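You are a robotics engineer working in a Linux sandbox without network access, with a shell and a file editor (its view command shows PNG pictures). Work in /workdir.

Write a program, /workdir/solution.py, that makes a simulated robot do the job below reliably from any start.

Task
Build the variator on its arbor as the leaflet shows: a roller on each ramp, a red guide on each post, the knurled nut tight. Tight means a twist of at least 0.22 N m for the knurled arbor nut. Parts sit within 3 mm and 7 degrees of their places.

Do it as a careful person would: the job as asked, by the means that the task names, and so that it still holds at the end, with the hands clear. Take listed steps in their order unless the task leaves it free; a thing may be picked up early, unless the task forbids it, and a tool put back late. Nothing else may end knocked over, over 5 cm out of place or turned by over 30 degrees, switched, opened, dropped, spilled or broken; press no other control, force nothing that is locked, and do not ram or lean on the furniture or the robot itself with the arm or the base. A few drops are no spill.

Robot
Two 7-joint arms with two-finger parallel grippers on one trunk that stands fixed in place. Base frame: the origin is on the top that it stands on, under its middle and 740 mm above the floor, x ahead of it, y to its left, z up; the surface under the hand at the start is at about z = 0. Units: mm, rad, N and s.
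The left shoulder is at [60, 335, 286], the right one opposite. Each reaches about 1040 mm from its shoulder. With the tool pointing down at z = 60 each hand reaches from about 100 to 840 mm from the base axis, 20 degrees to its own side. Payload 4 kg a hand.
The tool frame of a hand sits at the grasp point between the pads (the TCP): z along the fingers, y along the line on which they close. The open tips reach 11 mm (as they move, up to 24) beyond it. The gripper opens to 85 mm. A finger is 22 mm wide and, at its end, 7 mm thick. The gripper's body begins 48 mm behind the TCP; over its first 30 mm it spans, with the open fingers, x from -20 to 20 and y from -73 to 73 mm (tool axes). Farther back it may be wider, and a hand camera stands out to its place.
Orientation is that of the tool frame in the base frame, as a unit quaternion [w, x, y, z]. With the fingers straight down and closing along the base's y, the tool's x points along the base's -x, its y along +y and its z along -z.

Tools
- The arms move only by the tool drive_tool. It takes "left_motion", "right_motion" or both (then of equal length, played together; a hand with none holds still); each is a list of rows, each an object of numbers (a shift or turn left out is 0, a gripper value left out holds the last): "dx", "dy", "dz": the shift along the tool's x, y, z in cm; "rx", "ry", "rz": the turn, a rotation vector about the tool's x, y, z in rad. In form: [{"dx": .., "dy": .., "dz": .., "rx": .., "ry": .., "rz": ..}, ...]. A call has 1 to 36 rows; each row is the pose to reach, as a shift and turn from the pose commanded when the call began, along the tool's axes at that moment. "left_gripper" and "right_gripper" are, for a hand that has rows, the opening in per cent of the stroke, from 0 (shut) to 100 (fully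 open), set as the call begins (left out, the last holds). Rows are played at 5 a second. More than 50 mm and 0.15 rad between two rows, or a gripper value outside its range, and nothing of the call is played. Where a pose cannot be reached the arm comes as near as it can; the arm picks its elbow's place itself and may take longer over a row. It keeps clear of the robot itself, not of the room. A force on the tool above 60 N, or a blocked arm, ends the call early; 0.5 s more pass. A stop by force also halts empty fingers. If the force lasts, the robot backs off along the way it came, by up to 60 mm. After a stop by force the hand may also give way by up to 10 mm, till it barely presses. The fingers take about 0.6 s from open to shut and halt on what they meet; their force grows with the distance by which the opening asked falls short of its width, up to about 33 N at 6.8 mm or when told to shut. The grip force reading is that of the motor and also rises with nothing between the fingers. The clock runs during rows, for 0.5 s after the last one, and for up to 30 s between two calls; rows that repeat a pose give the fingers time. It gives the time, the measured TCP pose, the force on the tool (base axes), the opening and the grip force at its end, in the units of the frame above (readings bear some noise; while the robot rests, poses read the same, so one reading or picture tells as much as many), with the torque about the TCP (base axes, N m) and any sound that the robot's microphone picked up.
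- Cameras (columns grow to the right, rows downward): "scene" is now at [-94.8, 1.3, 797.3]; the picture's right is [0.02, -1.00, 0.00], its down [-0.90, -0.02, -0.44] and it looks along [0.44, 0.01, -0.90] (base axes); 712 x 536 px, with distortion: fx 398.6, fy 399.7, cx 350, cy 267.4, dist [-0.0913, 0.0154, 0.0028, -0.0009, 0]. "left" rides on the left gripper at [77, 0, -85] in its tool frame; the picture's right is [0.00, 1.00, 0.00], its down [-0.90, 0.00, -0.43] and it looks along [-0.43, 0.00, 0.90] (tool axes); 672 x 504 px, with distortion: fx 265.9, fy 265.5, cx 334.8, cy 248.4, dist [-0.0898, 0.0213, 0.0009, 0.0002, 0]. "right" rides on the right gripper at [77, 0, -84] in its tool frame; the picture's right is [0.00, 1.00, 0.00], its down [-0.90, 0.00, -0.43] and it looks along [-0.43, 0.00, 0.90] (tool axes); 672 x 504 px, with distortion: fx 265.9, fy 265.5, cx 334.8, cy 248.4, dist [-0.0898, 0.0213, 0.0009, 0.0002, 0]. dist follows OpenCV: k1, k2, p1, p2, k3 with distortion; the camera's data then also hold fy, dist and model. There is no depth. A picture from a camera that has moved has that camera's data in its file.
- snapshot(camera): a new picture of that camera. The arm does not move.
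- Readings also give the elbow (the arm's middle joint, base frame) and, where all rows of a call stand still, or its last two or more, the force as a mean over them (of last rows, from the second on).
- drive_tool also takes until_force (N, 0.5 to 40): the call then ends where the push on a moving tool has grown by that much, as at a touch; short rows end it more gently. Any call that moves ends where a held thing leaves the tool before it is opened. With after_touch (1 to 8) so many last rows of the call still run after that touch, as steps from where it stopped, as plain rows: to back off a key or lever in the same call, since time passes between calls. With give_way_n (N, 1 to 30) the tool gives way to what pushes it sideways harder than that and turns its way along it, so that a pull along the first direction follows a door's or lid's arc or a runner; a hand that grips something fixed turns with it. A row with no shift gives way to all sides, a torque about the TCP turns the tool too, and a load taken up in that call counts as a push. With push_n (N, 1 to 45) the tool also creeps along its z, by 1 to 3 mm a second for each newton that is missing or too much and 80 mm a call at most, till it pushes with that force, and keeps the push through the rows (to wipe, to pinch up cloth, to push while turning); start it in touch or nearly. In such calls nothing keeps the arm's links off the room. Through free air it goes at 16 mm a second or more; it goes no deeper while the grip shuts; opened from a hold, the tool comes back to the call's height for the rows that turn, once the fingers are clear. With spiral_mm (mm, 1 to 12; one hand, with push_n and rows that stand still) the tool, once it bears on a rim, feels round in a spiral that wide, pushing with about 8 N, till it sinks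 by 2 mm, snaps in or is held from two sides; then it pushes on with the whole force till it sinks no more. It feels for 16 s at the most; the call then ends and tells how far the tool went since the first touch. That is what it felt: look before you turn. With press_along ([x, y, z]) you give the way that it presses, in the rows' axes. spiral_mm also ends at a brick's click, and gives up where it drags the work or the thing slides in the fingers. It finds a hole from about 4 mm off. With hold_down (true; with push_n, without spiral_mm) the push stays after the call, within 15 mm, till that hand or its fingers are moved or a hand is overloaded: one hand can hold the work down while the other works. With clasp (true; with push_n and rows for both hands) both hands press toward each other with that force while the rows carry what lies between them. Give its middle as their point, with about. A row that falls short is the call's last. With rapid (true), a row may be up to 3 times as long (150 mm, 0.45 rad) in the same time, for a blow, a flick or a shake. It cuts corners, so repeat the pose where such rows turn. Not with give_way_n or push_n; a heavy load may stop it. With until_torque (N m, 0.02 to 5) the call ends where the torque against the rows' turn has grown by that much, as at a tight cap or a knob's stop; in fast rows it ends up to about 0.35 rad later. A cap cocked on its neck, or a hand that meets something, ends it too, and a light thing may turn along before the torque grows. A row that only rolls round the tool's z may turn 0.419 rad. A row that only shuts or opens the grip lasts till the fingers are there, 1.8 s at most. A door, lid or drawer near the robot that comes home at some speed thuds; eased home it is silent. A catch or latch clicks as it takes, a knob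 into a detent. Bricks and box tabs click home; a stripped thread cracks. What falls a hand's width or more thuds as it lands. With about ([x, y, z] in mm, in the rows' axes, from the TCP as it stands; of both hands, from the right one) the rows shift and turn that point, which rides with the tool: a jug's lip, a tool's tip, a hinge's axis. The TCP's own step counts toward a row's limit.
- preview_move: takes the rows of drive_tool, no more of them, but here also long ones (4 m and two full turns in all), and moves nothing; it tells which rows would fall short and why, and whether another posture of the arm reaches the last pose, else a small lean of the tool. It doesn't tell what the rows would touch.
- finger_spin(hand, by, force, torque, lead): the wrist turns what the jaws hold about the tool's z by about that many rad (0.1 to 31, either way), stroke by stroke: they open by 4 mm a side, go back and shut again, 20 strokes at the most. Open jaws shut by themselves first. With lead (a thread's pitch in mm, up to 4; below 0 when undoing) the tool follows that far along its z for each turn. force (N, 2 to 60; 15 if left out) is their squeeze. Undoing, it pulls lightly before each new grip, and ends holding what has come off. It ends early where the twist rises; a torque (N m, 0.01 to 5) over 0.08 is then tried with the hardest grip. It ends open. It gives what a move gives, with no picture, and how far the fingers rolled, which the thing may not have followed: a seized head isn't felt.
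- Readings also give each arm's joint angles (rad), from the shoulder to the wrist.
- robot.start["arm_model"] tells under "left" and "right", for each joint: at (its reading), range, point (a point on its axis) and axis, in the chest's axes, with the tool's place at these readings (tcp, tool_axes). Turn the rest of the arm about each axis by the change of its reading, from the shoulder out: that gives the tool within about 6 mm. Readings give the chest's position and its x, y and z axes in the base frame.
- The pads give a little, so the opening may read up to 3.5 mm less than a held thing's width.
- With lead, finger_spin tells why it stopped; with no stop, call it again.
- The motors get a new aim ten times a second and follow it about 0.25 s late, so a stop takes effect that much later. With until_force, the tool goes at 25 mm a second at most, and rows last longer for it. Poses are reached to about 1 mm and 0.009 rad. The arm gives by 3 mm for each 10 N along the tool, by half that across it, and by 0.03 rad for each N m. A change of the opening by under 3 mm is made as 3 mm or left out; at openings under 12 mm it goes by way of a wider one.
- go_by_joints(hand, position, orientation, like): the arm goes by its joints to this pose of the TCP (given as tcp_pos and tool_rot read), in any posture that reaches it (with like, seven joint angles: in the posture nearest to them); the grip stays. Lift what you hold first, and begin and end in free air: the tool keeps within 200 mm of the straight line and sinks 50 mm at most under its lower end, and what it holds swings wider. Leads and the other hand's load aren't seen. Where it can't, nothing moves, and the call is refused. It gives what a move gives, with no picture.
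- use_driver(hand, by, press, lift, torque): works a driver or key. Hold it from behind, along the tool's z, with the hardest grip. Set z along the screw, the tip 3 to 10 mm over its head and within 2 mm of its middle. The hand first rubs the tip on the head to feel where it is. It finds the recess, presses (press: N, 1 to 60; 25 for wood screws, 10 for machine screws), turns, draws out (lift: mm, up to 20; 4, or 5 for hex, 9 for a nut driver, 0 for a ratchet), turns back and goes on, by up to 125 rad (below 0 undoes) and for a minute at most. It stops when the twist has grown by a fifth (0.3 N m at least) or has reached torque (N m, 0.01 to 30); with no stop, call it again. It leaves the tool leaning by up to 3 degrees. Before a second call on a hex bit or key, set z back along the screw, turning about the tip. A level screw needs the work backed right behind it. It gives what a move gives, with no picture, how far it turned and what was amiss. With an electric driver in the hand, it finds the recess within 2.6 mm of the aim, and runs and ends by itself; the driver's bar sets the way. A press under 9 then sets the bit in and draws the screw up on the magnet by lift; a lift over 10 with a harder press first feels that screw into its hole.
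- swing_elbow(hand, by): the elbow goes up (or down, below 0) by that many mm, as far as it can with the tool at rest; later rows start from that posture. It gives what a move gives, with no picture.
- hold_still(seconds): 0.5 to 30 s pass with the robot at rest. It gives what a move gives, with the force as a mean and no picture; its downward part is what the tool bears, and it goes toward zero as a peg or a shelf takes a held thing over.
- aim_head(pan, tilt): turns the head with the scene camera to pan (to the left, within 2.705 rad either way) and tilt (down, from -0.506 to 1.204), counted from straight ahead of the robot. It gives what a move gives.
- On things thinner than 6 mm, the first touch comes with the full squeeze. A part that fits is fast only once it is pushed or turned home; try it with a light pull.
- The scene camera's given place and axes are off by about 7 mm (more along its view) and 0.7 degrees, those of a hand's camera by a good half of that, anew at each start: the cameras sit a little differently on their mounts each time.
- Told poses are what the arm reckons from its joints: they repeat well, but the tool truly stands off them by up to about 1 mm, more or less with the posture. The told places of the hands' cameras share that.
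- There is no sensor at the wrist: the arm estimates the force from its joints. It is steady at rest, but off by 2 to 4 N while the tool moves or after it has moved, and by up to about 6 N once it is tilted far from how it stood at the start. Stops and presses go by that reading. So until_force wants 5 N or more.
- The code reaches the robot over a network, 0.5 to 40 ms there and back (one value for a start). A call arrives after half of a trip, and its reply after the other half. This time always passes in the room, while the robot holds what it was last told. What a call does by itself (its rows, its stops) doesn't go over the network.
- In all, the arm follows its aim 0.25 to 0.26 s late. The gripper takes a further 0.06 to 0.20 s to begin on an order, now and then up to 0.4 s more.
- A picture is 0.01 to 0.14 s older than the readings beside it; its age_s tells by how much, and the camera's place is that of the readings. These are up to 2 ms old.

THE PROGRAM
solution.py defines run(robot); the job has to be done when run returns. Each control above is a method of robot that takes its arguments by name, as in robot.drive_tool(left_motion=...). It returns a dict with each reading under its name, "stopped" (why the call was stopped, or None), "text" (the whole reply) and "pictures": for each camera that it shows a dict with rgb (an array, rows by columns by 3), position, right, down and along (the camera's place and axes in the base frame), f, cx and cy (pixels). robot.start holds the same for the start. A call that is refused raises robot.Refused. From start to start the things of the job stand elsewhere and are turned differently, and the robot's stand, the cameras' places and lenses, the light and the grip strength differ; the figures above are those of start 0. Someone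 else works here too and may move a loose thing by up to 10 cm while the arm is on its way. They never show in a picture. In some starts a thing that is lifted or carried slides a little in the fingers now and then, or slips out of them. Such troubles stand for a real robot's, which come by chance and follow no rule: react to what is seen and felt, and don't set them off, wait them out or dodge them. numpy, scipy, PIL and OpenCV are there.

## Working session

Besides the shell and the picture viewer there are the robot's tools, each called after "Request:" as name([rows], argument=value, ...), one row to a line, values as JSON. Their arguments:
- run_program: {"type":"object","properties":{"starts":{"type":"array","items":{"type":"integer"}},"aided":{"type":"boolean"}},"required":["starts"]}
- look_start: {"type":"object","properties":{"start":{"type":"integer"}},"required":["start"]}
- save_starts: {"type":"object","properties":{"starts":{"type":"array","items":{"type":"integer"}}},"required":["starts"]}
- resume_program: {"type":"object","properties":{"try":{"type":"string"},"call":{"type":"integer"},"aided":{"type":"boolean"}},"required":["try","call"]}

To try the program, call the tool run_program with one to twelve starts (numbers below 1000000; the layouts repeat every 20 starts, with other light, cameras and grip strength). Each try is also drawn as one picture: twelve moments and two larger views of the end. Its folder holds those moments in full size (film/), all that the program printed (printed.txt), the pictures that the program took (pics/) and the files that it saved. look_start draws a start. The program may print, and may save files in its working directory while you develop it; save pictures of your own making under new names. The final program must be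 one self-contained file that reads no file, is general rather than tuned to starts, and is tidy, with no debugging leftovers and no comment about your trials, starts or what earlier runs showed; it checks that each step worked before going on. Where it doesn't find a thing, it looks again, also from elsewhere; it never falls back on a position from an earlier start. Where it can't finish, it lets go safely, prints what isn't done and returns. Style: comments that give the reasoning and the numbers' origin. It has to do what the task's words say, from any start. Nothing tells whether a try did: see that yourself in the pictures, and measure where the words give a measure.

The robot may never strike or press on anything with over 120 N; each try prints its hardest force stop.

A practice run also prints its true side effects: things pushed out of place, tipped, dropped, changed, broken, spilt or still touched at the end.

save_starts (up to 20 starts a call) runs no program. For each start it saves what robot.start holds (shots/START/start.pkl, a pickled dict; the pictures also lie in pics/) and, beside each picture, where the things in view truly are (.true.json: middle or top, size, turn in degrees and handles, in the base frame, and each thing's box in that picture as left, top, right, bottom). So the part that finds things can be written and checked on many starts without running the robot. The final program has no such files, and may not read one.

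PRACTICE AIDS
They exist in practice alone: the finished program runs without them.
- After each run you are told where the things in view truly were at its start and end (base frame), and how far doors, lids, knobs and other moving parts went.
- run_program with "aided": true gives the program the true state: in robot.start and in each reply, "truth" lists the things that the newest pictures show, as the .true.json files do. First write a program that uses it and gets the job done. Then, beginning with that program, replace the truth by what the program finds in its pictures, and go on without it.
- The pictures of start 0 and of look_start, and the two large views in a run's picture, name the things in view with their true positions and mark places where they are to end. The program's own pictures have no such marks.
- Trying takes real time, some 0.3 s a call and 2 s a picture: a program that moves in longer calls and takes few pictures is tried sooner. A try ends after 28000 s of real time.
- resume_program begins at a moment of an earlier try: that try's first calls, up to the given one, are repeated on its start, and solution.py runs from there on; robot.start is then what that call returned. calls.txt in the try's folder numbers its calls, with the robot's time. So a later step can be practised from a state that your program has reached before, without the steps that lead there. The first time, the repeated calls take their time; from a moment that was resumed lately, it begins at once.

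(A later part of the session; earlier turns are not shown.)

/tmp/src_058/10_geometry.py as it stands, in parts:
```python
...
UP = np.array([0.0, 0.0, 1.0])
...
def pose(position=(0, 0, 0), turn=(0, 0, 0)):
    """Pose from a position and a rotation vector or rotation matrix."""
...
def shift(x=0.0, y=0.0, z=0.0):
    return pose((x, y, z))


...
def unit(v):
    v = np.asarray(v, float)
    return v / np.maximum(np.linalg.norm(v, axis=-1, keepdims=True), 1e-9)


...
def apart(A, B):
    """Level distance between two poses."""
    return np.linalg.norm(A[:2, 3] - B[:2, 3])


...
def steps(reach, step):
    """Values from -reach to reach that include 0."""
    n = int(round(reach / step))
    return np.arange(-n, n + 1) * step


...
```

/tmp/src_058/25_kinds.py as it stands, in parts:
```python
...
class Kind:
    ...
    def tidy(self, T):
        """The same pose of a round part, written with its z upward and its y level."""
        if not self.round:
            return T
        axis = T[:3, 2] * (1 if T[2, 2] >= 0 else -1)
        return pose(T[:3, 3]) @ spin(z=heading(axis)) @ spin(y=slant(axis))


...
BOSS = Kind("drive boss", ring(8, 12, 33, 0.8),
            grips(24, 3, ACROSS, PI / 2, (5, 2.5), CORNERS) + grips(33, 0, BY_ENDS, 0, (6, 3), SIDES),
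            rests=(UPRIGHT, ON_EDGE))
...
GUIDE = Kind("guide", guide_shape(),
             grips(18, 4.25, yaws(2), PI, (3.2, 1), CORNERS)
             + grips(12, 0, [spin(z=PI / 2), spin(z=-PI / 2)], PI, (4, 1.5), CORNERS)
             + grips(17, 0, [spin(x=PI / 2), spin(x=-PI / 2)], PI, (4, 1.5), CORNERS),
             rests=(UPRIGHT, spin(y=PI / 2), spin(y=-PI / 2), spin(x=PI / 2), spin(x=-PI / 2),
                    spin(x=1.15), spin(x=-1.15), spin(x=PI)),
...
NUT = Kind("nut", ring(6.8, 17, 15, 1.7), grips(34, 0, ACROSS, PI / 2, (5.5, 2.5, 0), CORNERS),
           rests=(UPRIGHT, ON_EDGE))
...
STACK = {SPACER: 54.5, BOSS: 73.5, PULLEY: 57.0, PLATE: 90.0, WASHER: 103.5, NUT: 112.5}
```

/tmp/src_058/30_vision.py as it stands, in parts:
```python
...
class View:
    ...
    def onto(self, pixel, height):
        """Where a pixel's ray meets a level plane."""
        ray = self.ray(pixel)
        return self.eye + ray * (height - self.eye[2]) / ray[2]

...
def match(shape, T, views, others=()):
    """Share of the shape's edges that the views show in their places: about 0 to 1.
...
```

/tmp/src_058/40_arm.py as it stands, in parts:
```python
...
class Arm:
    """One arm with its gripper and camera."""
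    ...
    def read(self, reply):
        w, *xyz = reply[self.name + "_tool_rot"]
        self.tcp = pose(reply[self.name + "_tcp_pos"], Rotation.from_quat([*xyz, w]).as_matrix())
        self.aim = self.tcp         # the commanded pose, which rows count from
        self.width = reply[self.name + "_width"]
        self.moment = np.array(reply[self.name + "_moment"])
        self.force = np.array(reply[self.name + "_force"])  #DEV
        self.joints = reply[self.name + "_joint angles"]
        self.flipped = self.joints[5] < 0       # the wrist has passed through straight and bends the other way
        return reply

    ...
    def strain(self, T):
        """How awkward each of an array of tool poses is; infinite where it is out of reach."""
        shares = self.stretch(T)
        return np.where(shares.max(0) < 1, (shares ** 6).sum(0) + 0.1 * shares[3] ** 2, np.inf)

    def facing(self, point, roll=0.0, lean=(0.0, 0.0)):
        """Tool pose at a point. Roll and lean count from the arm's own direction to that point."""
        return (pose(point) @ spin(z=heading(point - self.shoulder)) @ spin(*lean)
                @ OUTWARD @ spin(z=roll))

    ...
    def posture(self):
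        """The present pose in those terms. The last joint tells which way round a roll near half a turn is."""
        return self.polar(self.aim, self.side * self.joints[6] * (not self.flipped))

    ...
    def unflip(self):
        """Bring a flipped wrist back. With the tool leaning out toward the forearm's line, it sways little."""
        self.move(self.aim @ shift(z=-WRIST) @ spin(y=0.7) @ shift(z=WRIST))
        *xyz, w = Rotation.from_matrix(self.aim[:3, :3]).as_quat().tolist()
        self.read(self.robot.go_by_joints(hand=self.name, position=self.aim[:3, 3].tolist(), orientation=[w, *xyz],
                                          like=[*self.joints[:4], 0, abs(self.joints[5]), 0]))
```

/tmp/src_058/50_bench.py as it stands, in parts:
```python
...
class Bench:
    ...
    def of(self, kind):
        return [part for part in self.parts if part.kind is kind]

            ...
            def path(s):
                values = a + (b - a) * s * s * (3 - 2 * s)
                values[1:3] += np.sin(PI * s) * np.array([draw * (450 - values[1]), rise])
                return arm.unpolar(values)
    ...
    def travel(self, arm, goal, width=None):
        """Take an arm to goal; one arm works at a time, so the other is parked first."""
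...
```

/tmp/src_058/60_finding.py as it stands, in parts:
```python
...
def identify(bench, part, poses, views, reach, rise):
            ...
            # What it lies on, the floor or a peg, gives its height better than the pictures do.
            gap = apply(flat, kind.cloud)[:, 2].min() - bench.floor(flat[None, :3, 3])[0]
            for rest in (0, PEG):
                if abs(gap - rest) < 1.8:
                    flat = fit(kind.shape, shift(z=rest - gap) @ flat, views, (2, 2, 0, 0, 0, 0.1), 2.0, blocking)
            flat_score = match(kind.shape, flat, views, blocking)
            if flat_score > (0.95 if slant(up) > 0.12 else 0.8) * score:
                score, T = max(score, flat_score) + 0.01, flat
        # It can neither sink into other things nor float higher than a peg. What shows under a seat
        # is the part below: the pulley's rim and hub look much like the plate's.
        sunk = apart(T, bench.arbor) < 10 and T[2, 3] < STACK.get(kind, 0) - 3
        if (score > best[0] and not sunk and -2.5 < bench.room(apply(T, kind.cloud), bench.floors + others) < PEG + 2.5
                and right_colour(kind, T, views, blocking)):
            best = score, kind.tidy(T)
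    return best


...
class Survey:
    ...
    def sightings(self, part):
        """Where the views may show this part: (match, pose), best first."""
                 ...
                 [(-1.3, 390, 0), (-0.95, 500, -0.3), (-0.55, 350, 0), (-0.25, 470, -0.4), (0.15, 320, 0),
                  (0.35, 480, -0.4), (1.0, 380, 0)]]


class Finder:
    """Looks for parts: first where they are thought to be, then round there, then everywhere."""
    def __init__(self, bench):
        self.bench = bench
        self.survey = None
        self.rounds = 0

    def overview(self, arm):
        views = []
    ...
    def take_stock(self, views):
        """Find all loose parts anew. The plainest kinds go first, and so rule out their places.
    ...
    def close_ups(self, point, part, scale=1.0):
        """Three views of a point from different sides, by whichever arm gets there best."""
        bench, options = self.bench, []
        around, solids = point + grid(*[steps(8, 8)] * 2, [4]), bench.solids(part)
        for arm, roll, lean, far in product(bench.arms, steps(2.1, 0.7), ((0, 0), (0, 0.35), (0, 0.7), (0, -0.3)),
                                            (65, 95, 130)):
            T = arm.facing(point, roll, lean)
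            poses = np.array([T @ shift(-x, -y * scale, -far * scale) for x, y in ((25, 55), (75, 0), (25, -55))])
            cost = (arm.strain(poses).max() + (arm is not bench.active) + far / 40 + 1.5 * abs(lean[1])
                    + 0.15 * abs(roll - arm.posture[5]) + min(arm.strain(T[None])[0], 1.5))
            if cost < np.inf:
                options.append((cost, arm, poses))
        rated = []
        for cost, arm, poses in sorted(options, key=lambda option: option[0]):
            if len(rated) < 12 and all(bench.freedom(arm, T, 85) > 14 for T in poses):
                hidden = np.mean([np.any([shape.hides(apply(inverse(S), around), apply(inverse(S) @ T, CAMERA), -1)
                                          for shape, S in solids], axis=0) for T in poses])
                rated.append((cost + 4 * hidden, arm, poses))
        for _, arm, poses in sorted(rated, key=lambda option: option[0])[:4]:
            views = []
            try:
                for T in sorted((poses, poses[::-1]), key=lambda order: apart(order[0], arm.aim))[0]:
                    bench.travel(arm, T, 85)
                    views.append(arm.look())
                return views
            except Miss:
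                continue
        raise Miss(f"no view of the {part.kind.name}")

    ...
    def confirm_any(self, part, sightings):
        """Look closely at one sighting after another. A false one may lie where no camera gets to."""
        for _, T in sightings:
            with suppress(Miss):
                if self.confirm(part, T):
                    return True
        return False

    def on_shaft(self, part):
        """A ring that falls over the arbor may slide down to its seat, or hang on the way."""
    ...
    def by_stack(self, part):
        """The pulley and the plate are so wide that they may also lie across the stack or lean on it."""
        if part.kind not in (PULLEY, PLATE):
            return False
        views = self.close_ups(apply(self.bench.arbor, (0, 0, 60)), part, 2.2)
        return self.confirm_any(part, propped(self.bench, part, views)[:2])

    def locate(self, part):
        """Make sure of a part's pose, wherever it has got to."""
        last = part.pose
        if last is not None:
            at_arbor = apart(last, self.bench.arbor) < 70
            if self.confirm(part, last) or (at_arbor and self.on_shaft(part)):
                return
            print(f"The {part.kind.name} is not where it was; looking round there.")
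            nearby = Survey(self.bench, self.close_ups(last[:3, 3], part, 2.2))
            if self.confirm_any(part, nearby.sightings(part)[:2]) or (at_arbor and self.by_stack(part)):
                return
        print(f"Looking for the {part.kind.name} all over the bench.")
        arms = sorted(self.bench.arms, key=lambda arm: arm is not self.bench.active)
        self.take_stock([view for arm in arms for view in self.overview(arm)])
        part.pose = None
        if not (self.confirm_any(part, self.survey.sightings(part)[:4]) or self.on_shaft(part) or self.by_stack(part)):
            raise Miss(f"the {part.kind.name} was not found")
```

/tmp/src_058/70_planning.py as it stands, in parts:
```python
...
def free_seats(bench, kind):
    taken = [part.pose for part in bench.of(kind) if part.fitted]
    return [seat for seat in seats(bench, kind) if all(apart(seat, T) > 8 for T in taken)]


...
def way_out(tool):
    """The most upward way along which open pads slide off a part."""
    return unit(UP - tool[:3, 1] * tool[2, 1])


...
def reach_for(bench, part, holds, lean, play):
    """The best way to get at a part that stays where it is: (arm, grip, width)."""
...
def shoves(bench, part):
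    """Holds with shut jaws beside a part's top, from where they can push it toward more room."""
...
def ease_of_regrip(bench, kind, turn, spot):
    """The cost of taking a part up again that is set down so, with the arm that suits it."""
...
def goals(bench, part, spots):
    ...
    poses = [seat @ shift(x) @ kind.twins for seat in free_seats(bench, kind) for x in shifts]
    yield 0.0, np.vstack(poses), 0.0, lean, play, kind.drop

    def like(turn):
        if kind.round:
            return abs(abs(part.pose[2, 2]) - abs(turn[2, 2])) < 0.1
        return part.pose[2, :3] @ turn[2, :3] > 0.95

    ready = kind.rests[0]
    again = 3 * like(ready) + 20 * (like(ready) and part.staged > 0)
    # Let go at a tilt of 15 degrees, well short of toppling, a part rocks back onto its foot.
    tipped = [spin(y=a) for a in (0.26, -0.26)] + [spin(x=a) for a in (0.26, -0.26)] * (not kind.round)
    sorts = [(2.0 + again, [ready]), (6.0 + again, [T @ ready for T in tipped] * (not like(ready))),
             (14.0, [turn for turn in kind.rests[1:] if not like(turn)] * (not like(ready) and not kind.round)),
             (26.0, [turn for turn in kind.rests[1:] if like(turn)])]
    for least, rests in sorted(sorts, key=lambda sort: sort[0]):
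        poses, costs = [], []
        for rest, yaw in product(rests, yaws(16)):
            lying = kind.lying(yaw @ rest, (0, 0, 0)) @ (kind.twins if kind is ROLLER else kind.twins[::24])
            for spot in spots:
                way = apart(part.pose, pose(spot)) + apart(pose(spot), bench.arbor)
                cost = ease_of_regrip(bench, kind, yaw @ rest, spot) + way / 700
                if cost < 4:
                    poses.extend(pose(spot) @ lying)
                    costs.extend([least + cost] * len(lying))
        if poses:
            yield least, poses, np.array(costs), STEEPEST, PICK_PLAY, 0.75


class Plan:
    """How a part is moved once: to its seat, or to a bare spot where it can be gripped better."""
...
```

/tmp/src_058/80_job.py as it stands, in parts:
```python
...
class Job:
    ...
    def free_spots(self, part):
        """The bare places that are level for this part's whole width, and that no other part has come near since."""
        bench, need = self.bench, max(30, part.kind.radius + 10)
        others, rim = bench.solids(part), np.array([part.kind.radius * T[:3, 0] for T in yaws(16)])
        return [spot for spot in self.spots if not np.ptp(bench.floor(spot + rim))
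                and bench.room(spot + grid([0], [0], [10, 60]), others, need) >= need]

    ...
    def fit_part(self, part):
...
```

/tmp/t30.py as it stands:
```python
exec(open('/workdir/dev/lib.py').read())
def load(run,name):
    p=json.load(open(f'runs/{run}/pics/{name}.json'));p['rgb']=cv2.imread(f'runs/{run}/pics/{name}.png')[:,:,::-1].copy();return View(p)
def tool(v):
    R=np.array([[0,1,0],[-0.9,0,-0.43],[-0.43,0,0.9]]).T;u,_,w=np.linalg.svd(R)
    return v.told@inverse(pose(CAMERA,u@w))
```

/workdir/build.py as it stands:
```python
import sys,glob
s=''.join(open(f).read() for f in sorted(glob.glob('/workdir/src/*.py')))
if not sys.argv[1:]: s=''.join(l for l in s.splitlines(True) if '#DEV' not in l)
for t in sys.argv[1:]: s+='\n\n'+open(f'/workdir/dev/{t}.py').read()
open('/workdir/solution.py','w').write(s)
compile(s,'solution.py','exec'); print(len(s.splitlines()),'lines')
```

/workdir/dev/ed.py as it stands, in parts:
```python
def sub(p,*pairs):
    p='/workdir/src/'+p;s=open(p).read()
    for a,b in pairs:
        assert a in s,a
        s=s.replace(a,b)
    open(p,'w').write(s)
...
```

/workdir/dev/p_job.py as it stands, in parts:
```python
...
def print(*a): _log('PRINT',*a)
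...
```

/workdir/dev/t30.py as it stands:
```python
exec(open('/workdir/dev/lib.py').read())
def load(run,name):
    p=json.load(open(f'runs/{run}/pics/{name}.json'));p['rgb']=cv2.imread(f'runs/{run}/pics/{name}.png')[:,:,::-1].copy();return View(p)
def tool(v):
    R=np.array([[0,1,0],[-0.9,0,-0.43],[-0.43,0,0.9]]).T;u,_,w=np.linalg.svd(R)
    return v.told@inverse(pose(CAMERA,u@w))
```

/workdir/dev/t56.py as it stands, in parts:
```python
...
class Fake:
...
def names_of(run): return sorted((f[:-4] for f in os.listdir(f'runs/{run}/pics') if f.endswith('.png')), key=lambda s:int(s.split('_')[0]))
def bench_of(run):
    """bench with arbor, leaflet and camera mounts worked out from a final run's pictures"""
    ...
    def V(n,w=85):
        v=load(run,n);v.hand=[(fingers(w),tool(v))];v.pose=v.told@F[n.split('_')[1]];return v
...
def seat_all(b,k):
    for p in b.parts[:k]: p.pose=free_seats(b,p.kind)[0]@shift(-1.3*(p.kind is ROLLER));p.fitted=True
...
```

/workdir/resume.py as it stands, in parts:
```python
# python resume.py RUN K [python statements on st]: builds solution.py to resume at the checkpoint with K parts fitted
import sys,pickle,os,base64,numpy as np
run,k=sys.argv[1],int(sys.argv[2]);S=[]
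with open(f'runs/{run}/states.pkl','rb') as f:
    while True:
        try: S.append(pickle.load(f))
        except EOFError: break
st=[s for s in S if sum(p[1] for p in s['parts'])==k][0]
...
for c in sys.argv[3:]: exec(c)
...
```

```bash
cd /workdir; python - <<'E'
exec(open('dev/ed.py').read())
sub('40_arm.py',
('''        self.flipped = self.joints[5] < 0       # the wrist has passed through straight and bends the other way
''','''        # Once the wrist or the shoulder has passed through straight, the joints beside it run into their ends.
        self.flipped = self.joints[5] < 0 or self.joints[1] < -0.15 or abs(self.joints[2]) > 1.7
'''),
('self.joints[6] * (not self.flipped))','self.joints[6] * (self.joints[5] > 0))'),
('''        """Bring a flipped wrist back. With the tool leaning out toward the forearm's line, it sways little."""
''','''        """Go back to the plain posture. With the tool leaning out toward the forearm's line, it sways little."""
'''),
('''        self.read(self.robot.go_by_joints(hand=self.name, position=self.aim[:3, 3].tolist(), orientation=[w, *xyz],
                                          like=[*self.joints[:4], 0, abs(self.joints[5]), 0]))
''','''        plain = [-float(self.posture[0]), 0.1, 0, self.joints[3], 0, abs(self.joints[5]), 0]
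        with suppress(self.robot.Refused):      # most of the bench is in reach even so
            self.read(self.robot.go_by_joints(hand=self.name, position=self.aim[:3, 3].tolist(),
                                              orientation=[w, *xyz], like=plain))
'''))
sub('60_finding.py',
('''        sunk = apart(T, bench.arbor) < 10 and T[2, 3] < STACK.get(kind, 0) - 3
''','''        sunk = apart(T, bench.arbor) < 10 and T[2, 3] < STACK.get(kind, 0) - 3
        if sunk or any(other is not part and not other.fitted and other.pose is not None
                       and apart(T, other.pose) < kind.radius for other in bench.of(kind)):
            continue
'''),
('score > best[0] and not sunk and -2.5','score > best[0] and -2.5'),
('''        # It can neither sink into other things nor float higher than a peg. What shows under a seat
        # is the part below: the pulley's rim and hub look much like the plate's.
''','''        # It can neither sink into other things, nor share a fellow's place, nor float higher than a peg.
        # What shows under a seat is the part below: the pulley's rim and hub look much like the plate's.
'''),
('''        self.rounds = 0
''','''        self.rounds = 0
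        self.in_vain = []       # the views of the last search, if it failed: the next one adds to them
'''),
('''        self.take_stock([view for arm in arms for view in self.overview(arm)])
        part.pose = None
        if not (self.confirm_any(part, self.survey.sightings(part)[:4]) or self.on_shaft(part) or self.by_stack(part)):
''','''        views = [view for arm in arms for view in self.overview(arm)]
        self.take_stock(self.in_vain + views)
        part.pose, self.in_vain = None, []
        if not (self.confirm_any(part, self.survey.sightings(part)[:4]) or self.on_shaft(part) or self.by_stack(part)):
            self.in_vain = views
'''))
E
cat > /tmp/t76.py <<'E'
exec(open('/tmp/t56.py').read())
run='058_start252';b,V=bench_of(run);seat_all(b,10)
A=names_of(run);N=[n for n in A if 606<=int(n.split('_')[0])<=650]
M=[n for n in A if 845<=int(n.split('_')[0])<=879 and 'scene' not in n and abs(tool(load(run,n))[2,3]-220)<4];print(M)
F=Finder(b);views=[V(n) for n in N+M];F.take_stock(views)
for p in b.parts[10:]: print(p.kind.name,None if p.pose is None else (p.pose[:3,3],p.pose[:3,2],match(p.kind.shape,p.pose,views)))
S=F.survey;i,j=int(647/3),int((720+301)/3)
print(S.cover[i-3:i+4,j-3:j+4],S.maps['red'][i-3:i+4,j-3:j+4])
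p=b.parts[10];p.pose=None
for s,T in F.survey.sightings(p): print('%.2f'%s,T[:3,3])
pickle.dump(([q.pose for q in b.parts],S.bare_spots),open('/tmp/s252.pkl','wb'))
E
python /tmp/t76.py; grep -n "def sees" -A16 src/30_vision.py
```

```text
['849_left', '852_left', '855_left', '858_left', '861_left']
guide (array([641.04, 296.47,   9.96]), array([ 0.9 ,  0.44, -0.  ]), np.float64(0.12785161396674385))
guide (array([ 425.75, -258.72,   20.5 ]), array([0., 0., 1.]), np.float64(0.5220409678728745))
guide (array([ 446.58, -229.29,    9.  ]), array([-0.04, -1.  ,  0.  ]), np.float64(0.45531845047189584))
washer (array([ 384.79, -234.62,   21.5 ]), array([-0., -0.,  1.]), np.float64(0.7817502536329332))
nut (array([149.68, 168.07,  14.18]), array([-0.64, -0.02,  0.77]), np.float64(0.4240193750073064))
[[2. 2. 2. 2. 2. 2. 2.]
 [2. 2. 2. 2. 2. 2. 2.]
 [2. 2. 2. 2. 2. 2. 2.]
 [2. 2. 2. 2. 2. 2. 2.]
 [2. 2. 2. 2. 2. 2. 2.]
 [2. 2. 2. 2. 2. 2. 2.]
 [2. 2. 2. 2. 2. 2. 2.]] [[0.87 1.   1.   0.85 0.29 0.02 0.  ]
 [1.   1.   1.   1.   1.   0.7  0.  ]
 [1.   1.   1.   1.   1.   1.   0.16]
 [1.   1.   1.   1.   1.   0.89 0.  ]
 [1.   1.   1.   1.   0.79 0.06 0.  ]
 [1.   0.97 0.73 0.13 0.   0.   0.  ]
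 [0.14 0.02 0.   0.   0.   0.   0.  ]]
0.48 [641.04 296.47   9.96]
49:    def sees(self, points, others=()):
50-        """Which points are in the picture and behind neither the hand nor the (shape, pose) others."""
51-        seen = self.within(self.project(points))
52-        for things, grow in ((self.hand, 0.6), (others, -0.3)):
53-            for shape, T in things:
54-                back = inverse(T)
55-                seen &= ~shape.hides(apply(back, points), apply(back, self.eye), grow)
56-        return seen
57-
58-    # Derived pictures take up to 4 MB each, so only the latest few are kept.
59-
60-    @lru_cache(maxsize=5)
61-    def smooth(self):
62-        return cv2.GaussianBlur(self.rgb.astype(np.float32), (0, 0), 0.6)
63-
64-    @lru_cache(maxsize=8)
65-    def colour(self, name):
```

```bash
cd /workdir; cat > /tmp/t80.py <<'E'
exec(open('/tmp/t56.py').read())
run='058_start252';b,V=bench_of(run);seat_all(b,10)
P,spots=pickle.load(open('/tmp/s252.pkl','rb'))
for q,T in zip(b.parts,P): q.pose=T
p=b.parts[10];F=Finder(b)
z=unit(np.array([0.9,0.44,0]));R=np.array([np.cross(UP,z),UP,z]).T
def follow(a):
    def f(path,width=None,pace=1): a.aim=a.tcp=path(1);a.joints=[0,0.3,0,1.5,0,1,0];a.width=width or a.width
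    return f
for a in b.arms: a.follow=follow(a);a.look=lambda a=a:(a.name,a.aim[:3,3].round(),a.aim[:3,2]);a.follow(lambda s:a.facing(a.shoulder+(170,a.side*250,0)))
job=type('J',(),{})();job.bench=b;job.spots=spots
for xy in ((641,296),(600,310),(560,290),(600,270),(641,-110),(520,-100)):
    p.pose=pose((*xy,10),R);print(xy)
    for a in b.arms: a.barred=[]
    try: print('  ',F.close_ups(p.pose[:3,3],p)[1])
    except Miss as m: print('  ',m)
    try:
        pl=Plan(b,p,Job.free_spots(job,p));t=p.pose@pl.grip;print('  ',pl.arm.name,pl.cost,t[:3,2],pl.seating)
        b.travel(pl.arm,pose(32*way_out(t))@t,pl.span+7)
    except Miss as m: print('  ',m)
E
time python /tmp/t80.py
```

```text
(641, 296)
   no view of the guide
   no way was found to move the guide
(600, 310)
   no view of the guide
   no way was found to move the guide
(560, 290)
   no view of the guide
   no way was found to move the guide
(600, 270)
   no view of the guide
   no way was found to move the guide
(641, -110)
   no view of the guide
   no way was found to move the guide
(520, -100)
   ('left', array([419., -72., 117.]), array([ 0.22, -0.2 , -0.96]))
   no way was found to move the guide
real	0m58.963s
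user	0m58.626s
sys	0m0.144s
```

```bash
cd /workdir; python - <<'E'
exec(open('dev/ed.py').read())
sub('60_finding.py',
('''        for arm, roll, lean, far in product(bench.arms, steps(2.1, 0.7), ((0, 0), (0, 0.35), (0, 0.7), (0, -0.3)),
                                            (65, 95, 130)):
            T = arm.facing(point, roll, lean)
            poses = np.array([T @ shift(-x, -y * scale, -far * scale) for x, y in ((25, 55), (75, 0), (25, -55))])
            cost = (arm.strain(poses).max() + (arm is not bench.active) + far / 40 + 1.5 * abs(lean[1])
''','''        for arm, roll, lean, far in product(bench.arms, steps(2.1, 0.7), VIEW_LEANS, (65, 95, 130)):
            T = arm.facing(point, roll, lean)
            poses = np.array([T @ shift(-x, -y * scale, -far * scale) for x, y in ((25, 55), (75, 0), (25, -55))])
            cost = (arm.strain(poses).max() + (arm is not bench.active) + far / 40 + np.abs(lean) @ (5, 1.5)
'''),
('''(1.0, 380, 0)]]
''','''(1.0, 380, 0)]]
# Leans of the tool for close views, sideways and outward. The sideways ones look round the leaflet's ends.
VIEW_LEANS = [(0, 0), (0, 0.35), (0, 0.7), (0, -0.3), (0.7, 0), (-0.7, 0), (0.7, -0.5), (-0.7, -0.5)]
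'''))
E
cat > /tmp/t81.py <<'E'
exec(open('/tmp/t56.py').read())
run='058_start252';b,V=bench_of(run);v=V('623_left')
for px in ((236,82),(380,130),(520,185),(660,250)): print(v.onto(np.array(px,float),0))
E
python /tmp/t81.py; python /tmp/t80.py
```

```text
[684.38 683.78   0.  ]
[685.85 494.9    0.  ]
[685.84 303.14   0.  ]
[677.18  81.07   0.  ]
(641, 296)
   no view of the guide
   no way was found to move the guide
(600, 310)
   no view of the guide
   no way was found to move the guide
(560, 290)
   ('left', array([529., 329., 151.]), array([ 0.39, -0.65, -0.65]))
   no way was found to move the guide
(600, 270)
   no view of the guide
   no way was found to move the guide
(641, -110)
   no view of the guide
   no way was found to move the guide
(520, -100)
   ('left', array([419., -72., 117.]), array([ 0.22, -0.2 , -0.96]))
   no way was found to move the guide
```

```bash
cd /workdir; sed -e "s/^p=b.parts\[10\];F=Finder(b)/p=b.parts[10];F=Finder(b);WALL=Shape().box((235,-2000,0),(400,2000,1500))/" -e "s/((641,296),(600,310),(560,290),(600,270),(641,-110),(520,-100))/((641,296),(600,310),(600,340),(530,330),(600,-140),(530,-135))/" /tmp/t80.py > /tmp/t82.py; cat >> /tmp/t82.py <<'E'
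    try: a,g,_=reach_for(b,p,shoves(b,p),0.6,0);print('   shove',a.name)
    except Miss as m: print('   shove:',m)
E
python /tmp/t82.py
```

```text
(641, 296)
   no view of the guide
   no way was found to move the guide
   shove: no way was found to get at the guide
(600, 310)
   no view of the guide
   no way was found to move the guide
   shove left
(600, 340)
   ('left', array([523., 422., 109.]), array([ 0.01, -0.64, -0.76]))
   left 23.21539723587418 [ 0.31 -0.64 -0.71] False
   shove left
(530, 330)
   ('left', array([524., 326., 109.]), array([ 0.44, -0.62, -0.65]))
   left 25.583153812829977 [ 0.22 -0.45 -0.87] False
   shove left
(600, -140)
   ('right', array([ 531., -187.,  135.]), array([ 0.21,  0.73, -0.65]))
   no way was found to move the guide
   shove right
(530, -135)
   ('right', array([ 425., -126.,  117.]), array([ 0.27,  0.11, -0.96]))
   right 24.17923124772806 [-0.22  0.45 -0.87] False
   shove right
```

```bash
cd /workdir; python - <<'E'
exec(open('dev/ed.py').read())
sub('70_planning.py',
('''            for spot in spots:
                way = apart(part.pose, pose(spot)) + apart(pose(spot), bench.arbor)
                cost = ease_of_regrip(bench, kind, yaw @ rest, spot) + way / 700
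                if cost < 4:
                    poses.extend(pose(spot) @ lying)
                    costs.extend([least + cost] * len(lying))
''','''            for spot, risk in zip(spots, risks):
                way = apart(part.pose, pose(spot)) + apart(pose(spot), bench.arbor)
                cost = ease_of_regrip(bench, kind, yaw @ rest, spot) + way / 700
                if cost < 4:
                    poses.extend(pose(spot) @ lying)
                    costs.extend([least + cost + risk] * len(lying))
'''),
('''    ready = kind.rests[0]
''','''    # The leaflet's stand is open at its ends, and no hand gets at what tumbles in there.
    ends = [bench.leaflet @ shift(y=y) for y in (-210, 210)]
    risks = [max(0, 2 - min(apart(pose(spot), end) for end in ends) / 100) for spot in spots]
    ready = kind.rests[0]
'''))
E
cat resume2.py; cat /tmp/t20.py | head -30
```

```text
# python resume2.py RUN K ACTIVE [stmts on st, b]: as resume.py, for a run of a final build (state worked out from its pictures)
exec(open('/tmp/t56.py').read())
import base64
_log=lambda *a:0
run,k,active=sys.argv[1],int(sys.argv[2]),sys.argv[3]
b,V=bench_of(run);f=f'/tmp/s_{run}.pkl'
if not os.path.exists(f):
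    N=names_of(run);fd=Finder(b);fd.take_stock([V(n) for h in('right','left') for n in [n for n in N if h in n][9:14]])
    pickle.dump(([p.pose for p in b.parts],fd.survey.bare_spots),open(f,'wb'))
P,spots=pickle.load(open(f,'rb'))
for p,T in zip(b.parts,P): p.pose=T
seat_all(b,k)
for c in sys.argv[4:]: exec(c)
st=dict(arbor=b.arbor,board=b.board,leaflet=b.leaflet,fix=[a.fix for a in b.arms],active=active,parts=[(p.pose,p.fitted,0) for p in b.parts],spots=spots,ruler=b.ruler,start={q:b.arms[0].robot.start[q] for q in('arm_model','chest position')})
os.system('python build.py rec p_job '+os.environ.get('TAIL',''))
open('solution.py','a').write('\nimport base64\n_RESUME=_pk.loads(base64.b64decode(%r))\n'%base64.b64encode(pickle.dumps(st)))
print(len(spots),'spots',[p.kind.name for p in b.parts if p.pose is None])
exec(open('/workdir/dev/lib.py').read())
import time
_truth=lambda *a:''
def setup(run,k):
    V=run_views(run);st=[s for s in states(run) if sum(p[1] for p in s['parts'])==k][0]
    J=Job(Replay(run));b=J.bench;b.arbor,b.board,b.leaflet=st['arbor'],st['board'],st['leaflet']
    for p,(T,f,n) in zip(b.parts,st['parts']): p.pose,p.fitted=T,f
    return V,J,b
```

```bash
cd /workdir; cat > dev/p_one.py <<'E'
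# development only: fits one part and tells the joints
def _build(self):
    _log([a.joints for a in self.bench.arms])
    _log('RESULT',self.fit_part(self.bench.due),[a.joints for a in self.bench.arms])
Job.build=_build
_unf=Arm.unflip
def _unflip(self): _log('before',self.joints);_unf(self);_log('after',self.joints)
Arm.unflip=_unflip
E
TAIL=p_one python resume2.py 058_start255 3 left
cat > /tmp/t83.py <<'E'
exec(open('/tmp/t56.py').read())
_log=lambda *a:0
for run in sys.argv[1:]:
    b,V=bench_of(run);f=f'/tmp/s_{run}.pkl'
    if not os.path.exists(f):
        N=names_of(run);fd=Finder(b);fd.take_stock([V(n) for h in('right','left') for n in [n for n in N if h in n][9:14]])
        pickle.dump(([p.pose for p in b.parts],fd.survey.bare_spots),open(f,'wb'))
    P,spots=pickle.load(open(f,'rb'))
    for p,T in zip(b.parts,P): p.pose=T
    job=type('J',(),{})();job.bench=b;job.spots=spots;out=run[4:]
    for i,p in enumerate(b.parts):
        if p.kind in (BOSS,GUIDE,NUT) and p.pose is not None:
            out+=' | '+p.kind.name[:5]
            for k in range(5):
                try: pl=Plan(b,p,Job.free_spots(job,p))
                except Miss: out+=' STUCK';break
                b.active=pl.arm
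                if pl.seating: break
                p.pose=p.kind.tidy(pl.goal);p.staged+=1;out+=' (%d,%d)'%tuple(pl.goal[:2,3])
        p.pose=free_seats(b,p.kind)[0];p.fitted=True
    print(out,flush=True)
E
(python /tmp/t83.py 058_start25{2,3,0,4,6,7} 044_start24{0,2,3,5} > /tmp/o83 2>&1 &)
```

```text
2380 lines
46 spots []
```

Request:
resume_program(try="058_start255", call=248)

```text
start 255: the program ran to its end; ended at 312 s after 51 calls; force stops 0; side effects: none; picture: runs/060_start255/film.png
truly, at the start (base frame, mm): brass spacer middle [265.0, 280.0, 23.0], turned -90.0 degrees; drive boss middle [212.0, 227.0, 29.0], turned 94.0 degrees; variator pulley middle [395.0, 330.0, 33.0], turned -90.0 degrees; roller weight middle [255.0, 10.0, 21.0], turned -90.0 degrees; roller weight middle [255.0, -45.0, 21.0], turned -90.0 degrees; roller weight middle [255.0, -100.0, 21.0], turned -90.0 degrees; roller weight middle [310.0, 10.0, 21.0], turned -90.0 degrees; roller weight middle [310.0, -45.0, 21.0], turned -90.0 degrees; roller weight middle [310.0, -100.0, 21.0], turned -90.0 degrees; ramp plate middle [415.0, -30.0, 26.0], turned -90.0 degrees; slide guide middle [213.0, -6.0, 21.0], turned -144.0 degrees; slide guide middle [485.0, -220.0, 9.0], turned 83.0 degrees; slide guide middle [473.0, -116.0, 21.0], turned 142.0 degrees; arbor washer middle [435.0, -135.0, 22.0], turned -90.0 degrees; knurled arbor nut middle [281.0, 469.0, 20.0], turned 113.0 degrees; variator leaflet middle [605.0, 145.0, 133.0], turned -91.0 degrees
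truly, at the end (base frame, mm): drive boss middle [360.0, 140.0, 74.0], turned 75.0 degrees; variator pulley middle [360.0, 139.0, 78.0], turned -89.0 degrees; roller weight middle [255.0, 10.0, 21.0], turned -90.0 degrees; roller weight middle [338.0, 151.0, 77.0], turned -27.0 degrees; roller weight middle [255.0, -100.0, 21.0], turned -90.0 degrees; roller weight middle [310.0, 10.0, 21.0], turned -90.0 degrees; roller weight middle [310.0, -45.0, 21.0], turned -90.0 degrees; roller weight middle [310.0, -100.0, 21.0], turned -90.0 degrees; ramp plate middle [415.0, -30.0, 26.0], turned -90.0 degrees; slide guide middle [213.0, -6.0, 21.0], turned -144.0 degrees; slide guide middle [485.0, -220.0, 9.0], turned 83.0 degrees; slide guide middle [473.0, -116.0, 21.0], turned 142.0 degrees; arbor washer middle [435.0, -135.0, 22.0], turned -90.0 degrees; knurled arbor nut middle [281.0, 469.0, 20.0], turned 113.0 degrees
calls 50 real 111 s cpu 6 s
```

```bash
cd /workdir; grep -v "turn \|pulley \[\| re 0" runs/060_start255/log.txt | cut -c1-200; cat /tmp/o83
```

```text
[0 253s] [[2.751, -0.522, 1.854, 2.25, 0.679, 0.859, -2.175], [-0.579, 0.003, 0.4, 1.927, 0.002, 1.208, 0.003]]
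[2 256s] before [1.073, -0.855, 1.101, 1.939, 0.744, 1.655, -1.065]
[4 264s] after [-0.836, 0.01, 0.147, 1.922, -0.01, 0.506, 0.017]
[15 275s] FOUND roller [254.6 -45.4  21. ] tilt 90 yaw 179.8 m 0.58 
[15 275s]   plan left cost 2.6 span 14 seat rise 5.25 lean 0.00 [-4.   -0.   28.68]
[19 278s]   hover [-0.08  0.52  0.  ] score 0.53
[22 282s]   grip [-0.03  0.47 -0.68] width 14.0 14 [ 0.3 -1.8 -0.2]
[26 287s]   load 0.11 [ 0.32 -0.    0.02] [ 0.   -0.   -0.01] w 14.0
[26 287s]   stack [-0.05 -0.03  0.  ]
[26 287s]   put seat [337.74 152.56  83.3 ] rise 6.0 lean 0.00
[28 292s]   pause [ 0.07 -0.29  4.3 ]
[29 293s]   down False [-0.03 -0.49  1.5 ] [-1.7  0.   7.2]
[32 294s]      alt 0.07 [ 1.99 -0.   -5.7 ] [-0.   54.    0.01]
[32 294s]   load 0.06 [-0.39 -0.   -0.14] [-0.01 -0.    0.07] w 14.0
[32 294s]   stack [ 0.29 -0.22  0.  ]
[34 296s]   pause [-0.24  1.2   4.23]
[35 298s]   down False [ 0.46 -0.6  -0.87] [-0.9 -0.7  1.9]
[48 307s] FOUND roller [338.   150.74  77.3 ] tilt 90 yaw -116.8 m 0.61 
[48 307s]   seat off [-0.07 -0.27 -0.  ] angle 1.9
[48 307s] RESULT True [[0.295, 0.202, -0.199, 2.274, 0.061, 0.67, -0.668], [-0.579, 0.003, 0.4, 1.927, 0.002, 1.208, 0.003]]
[50 312s] PRINT Not fitted: roller, roller, roller, roller, roller, ramp plate, guide, guide, guide, washer, nut
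start252 | drive | guide (324,-243) (306,459) (324,-243) | guide (414,-387) (207,261) | guide | nut (207,260)
```

```bash
cd /workdir; grep -h "load .* w 1[34]" runs/043_start213/log.txt runs/031_start202/log.txt | awk '{printf "%s ",$4}'; sleep 420; echo; cat /tmp/o83
```

```text
0.13 0.26 0.41 0.24 0.21 0.12 0.11 0.01 0.36 0.35 0.27 0.45 0.13 0.17 0.13 0.14 0.13 0.13 0.12 0.43 0.42 
start252 | drive | guide (324,-243) (306,459) (324,-243) | guide (414,-387) (207,261) | guide | nut (207,260)
start253 | drive | guide | guide | guide | nut
start250 | drive | guide (513,-333) (513,-333) | guide | guide | nut
start254 | drive | guide | guide (171,0) (513,-279) | guide | nut
start256 | drive | guide (171,-135) | guide | guide | nut
start257 | drive | guide | guide | guide | nut (170,54)
```

```bash
cd /workdir; pkill -f t83.py; python build.py; awk 'length>120{print FILENAME": "FNR": "length}' solution.py; grep -n "DEV\|_log\|_truth" solution.py; python -c "import solution"; cp solution.py /tmp/final_061.py; rm -rf /tmp/src_061; cp -r src /tmp/src_061; cat /tmp/o83 | tail -4
```

```text
2254 lines
start250 | drive | guide (513,-333) (513,-333) | guide | guide | nut
start254 | drive | guide | guide (171,0) (513,-279) | guide | nut
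start256 | drive | guide (171,-135) | guide | guide | nut
start257 | drive | guide | guide | guide | nut (170,54)
```

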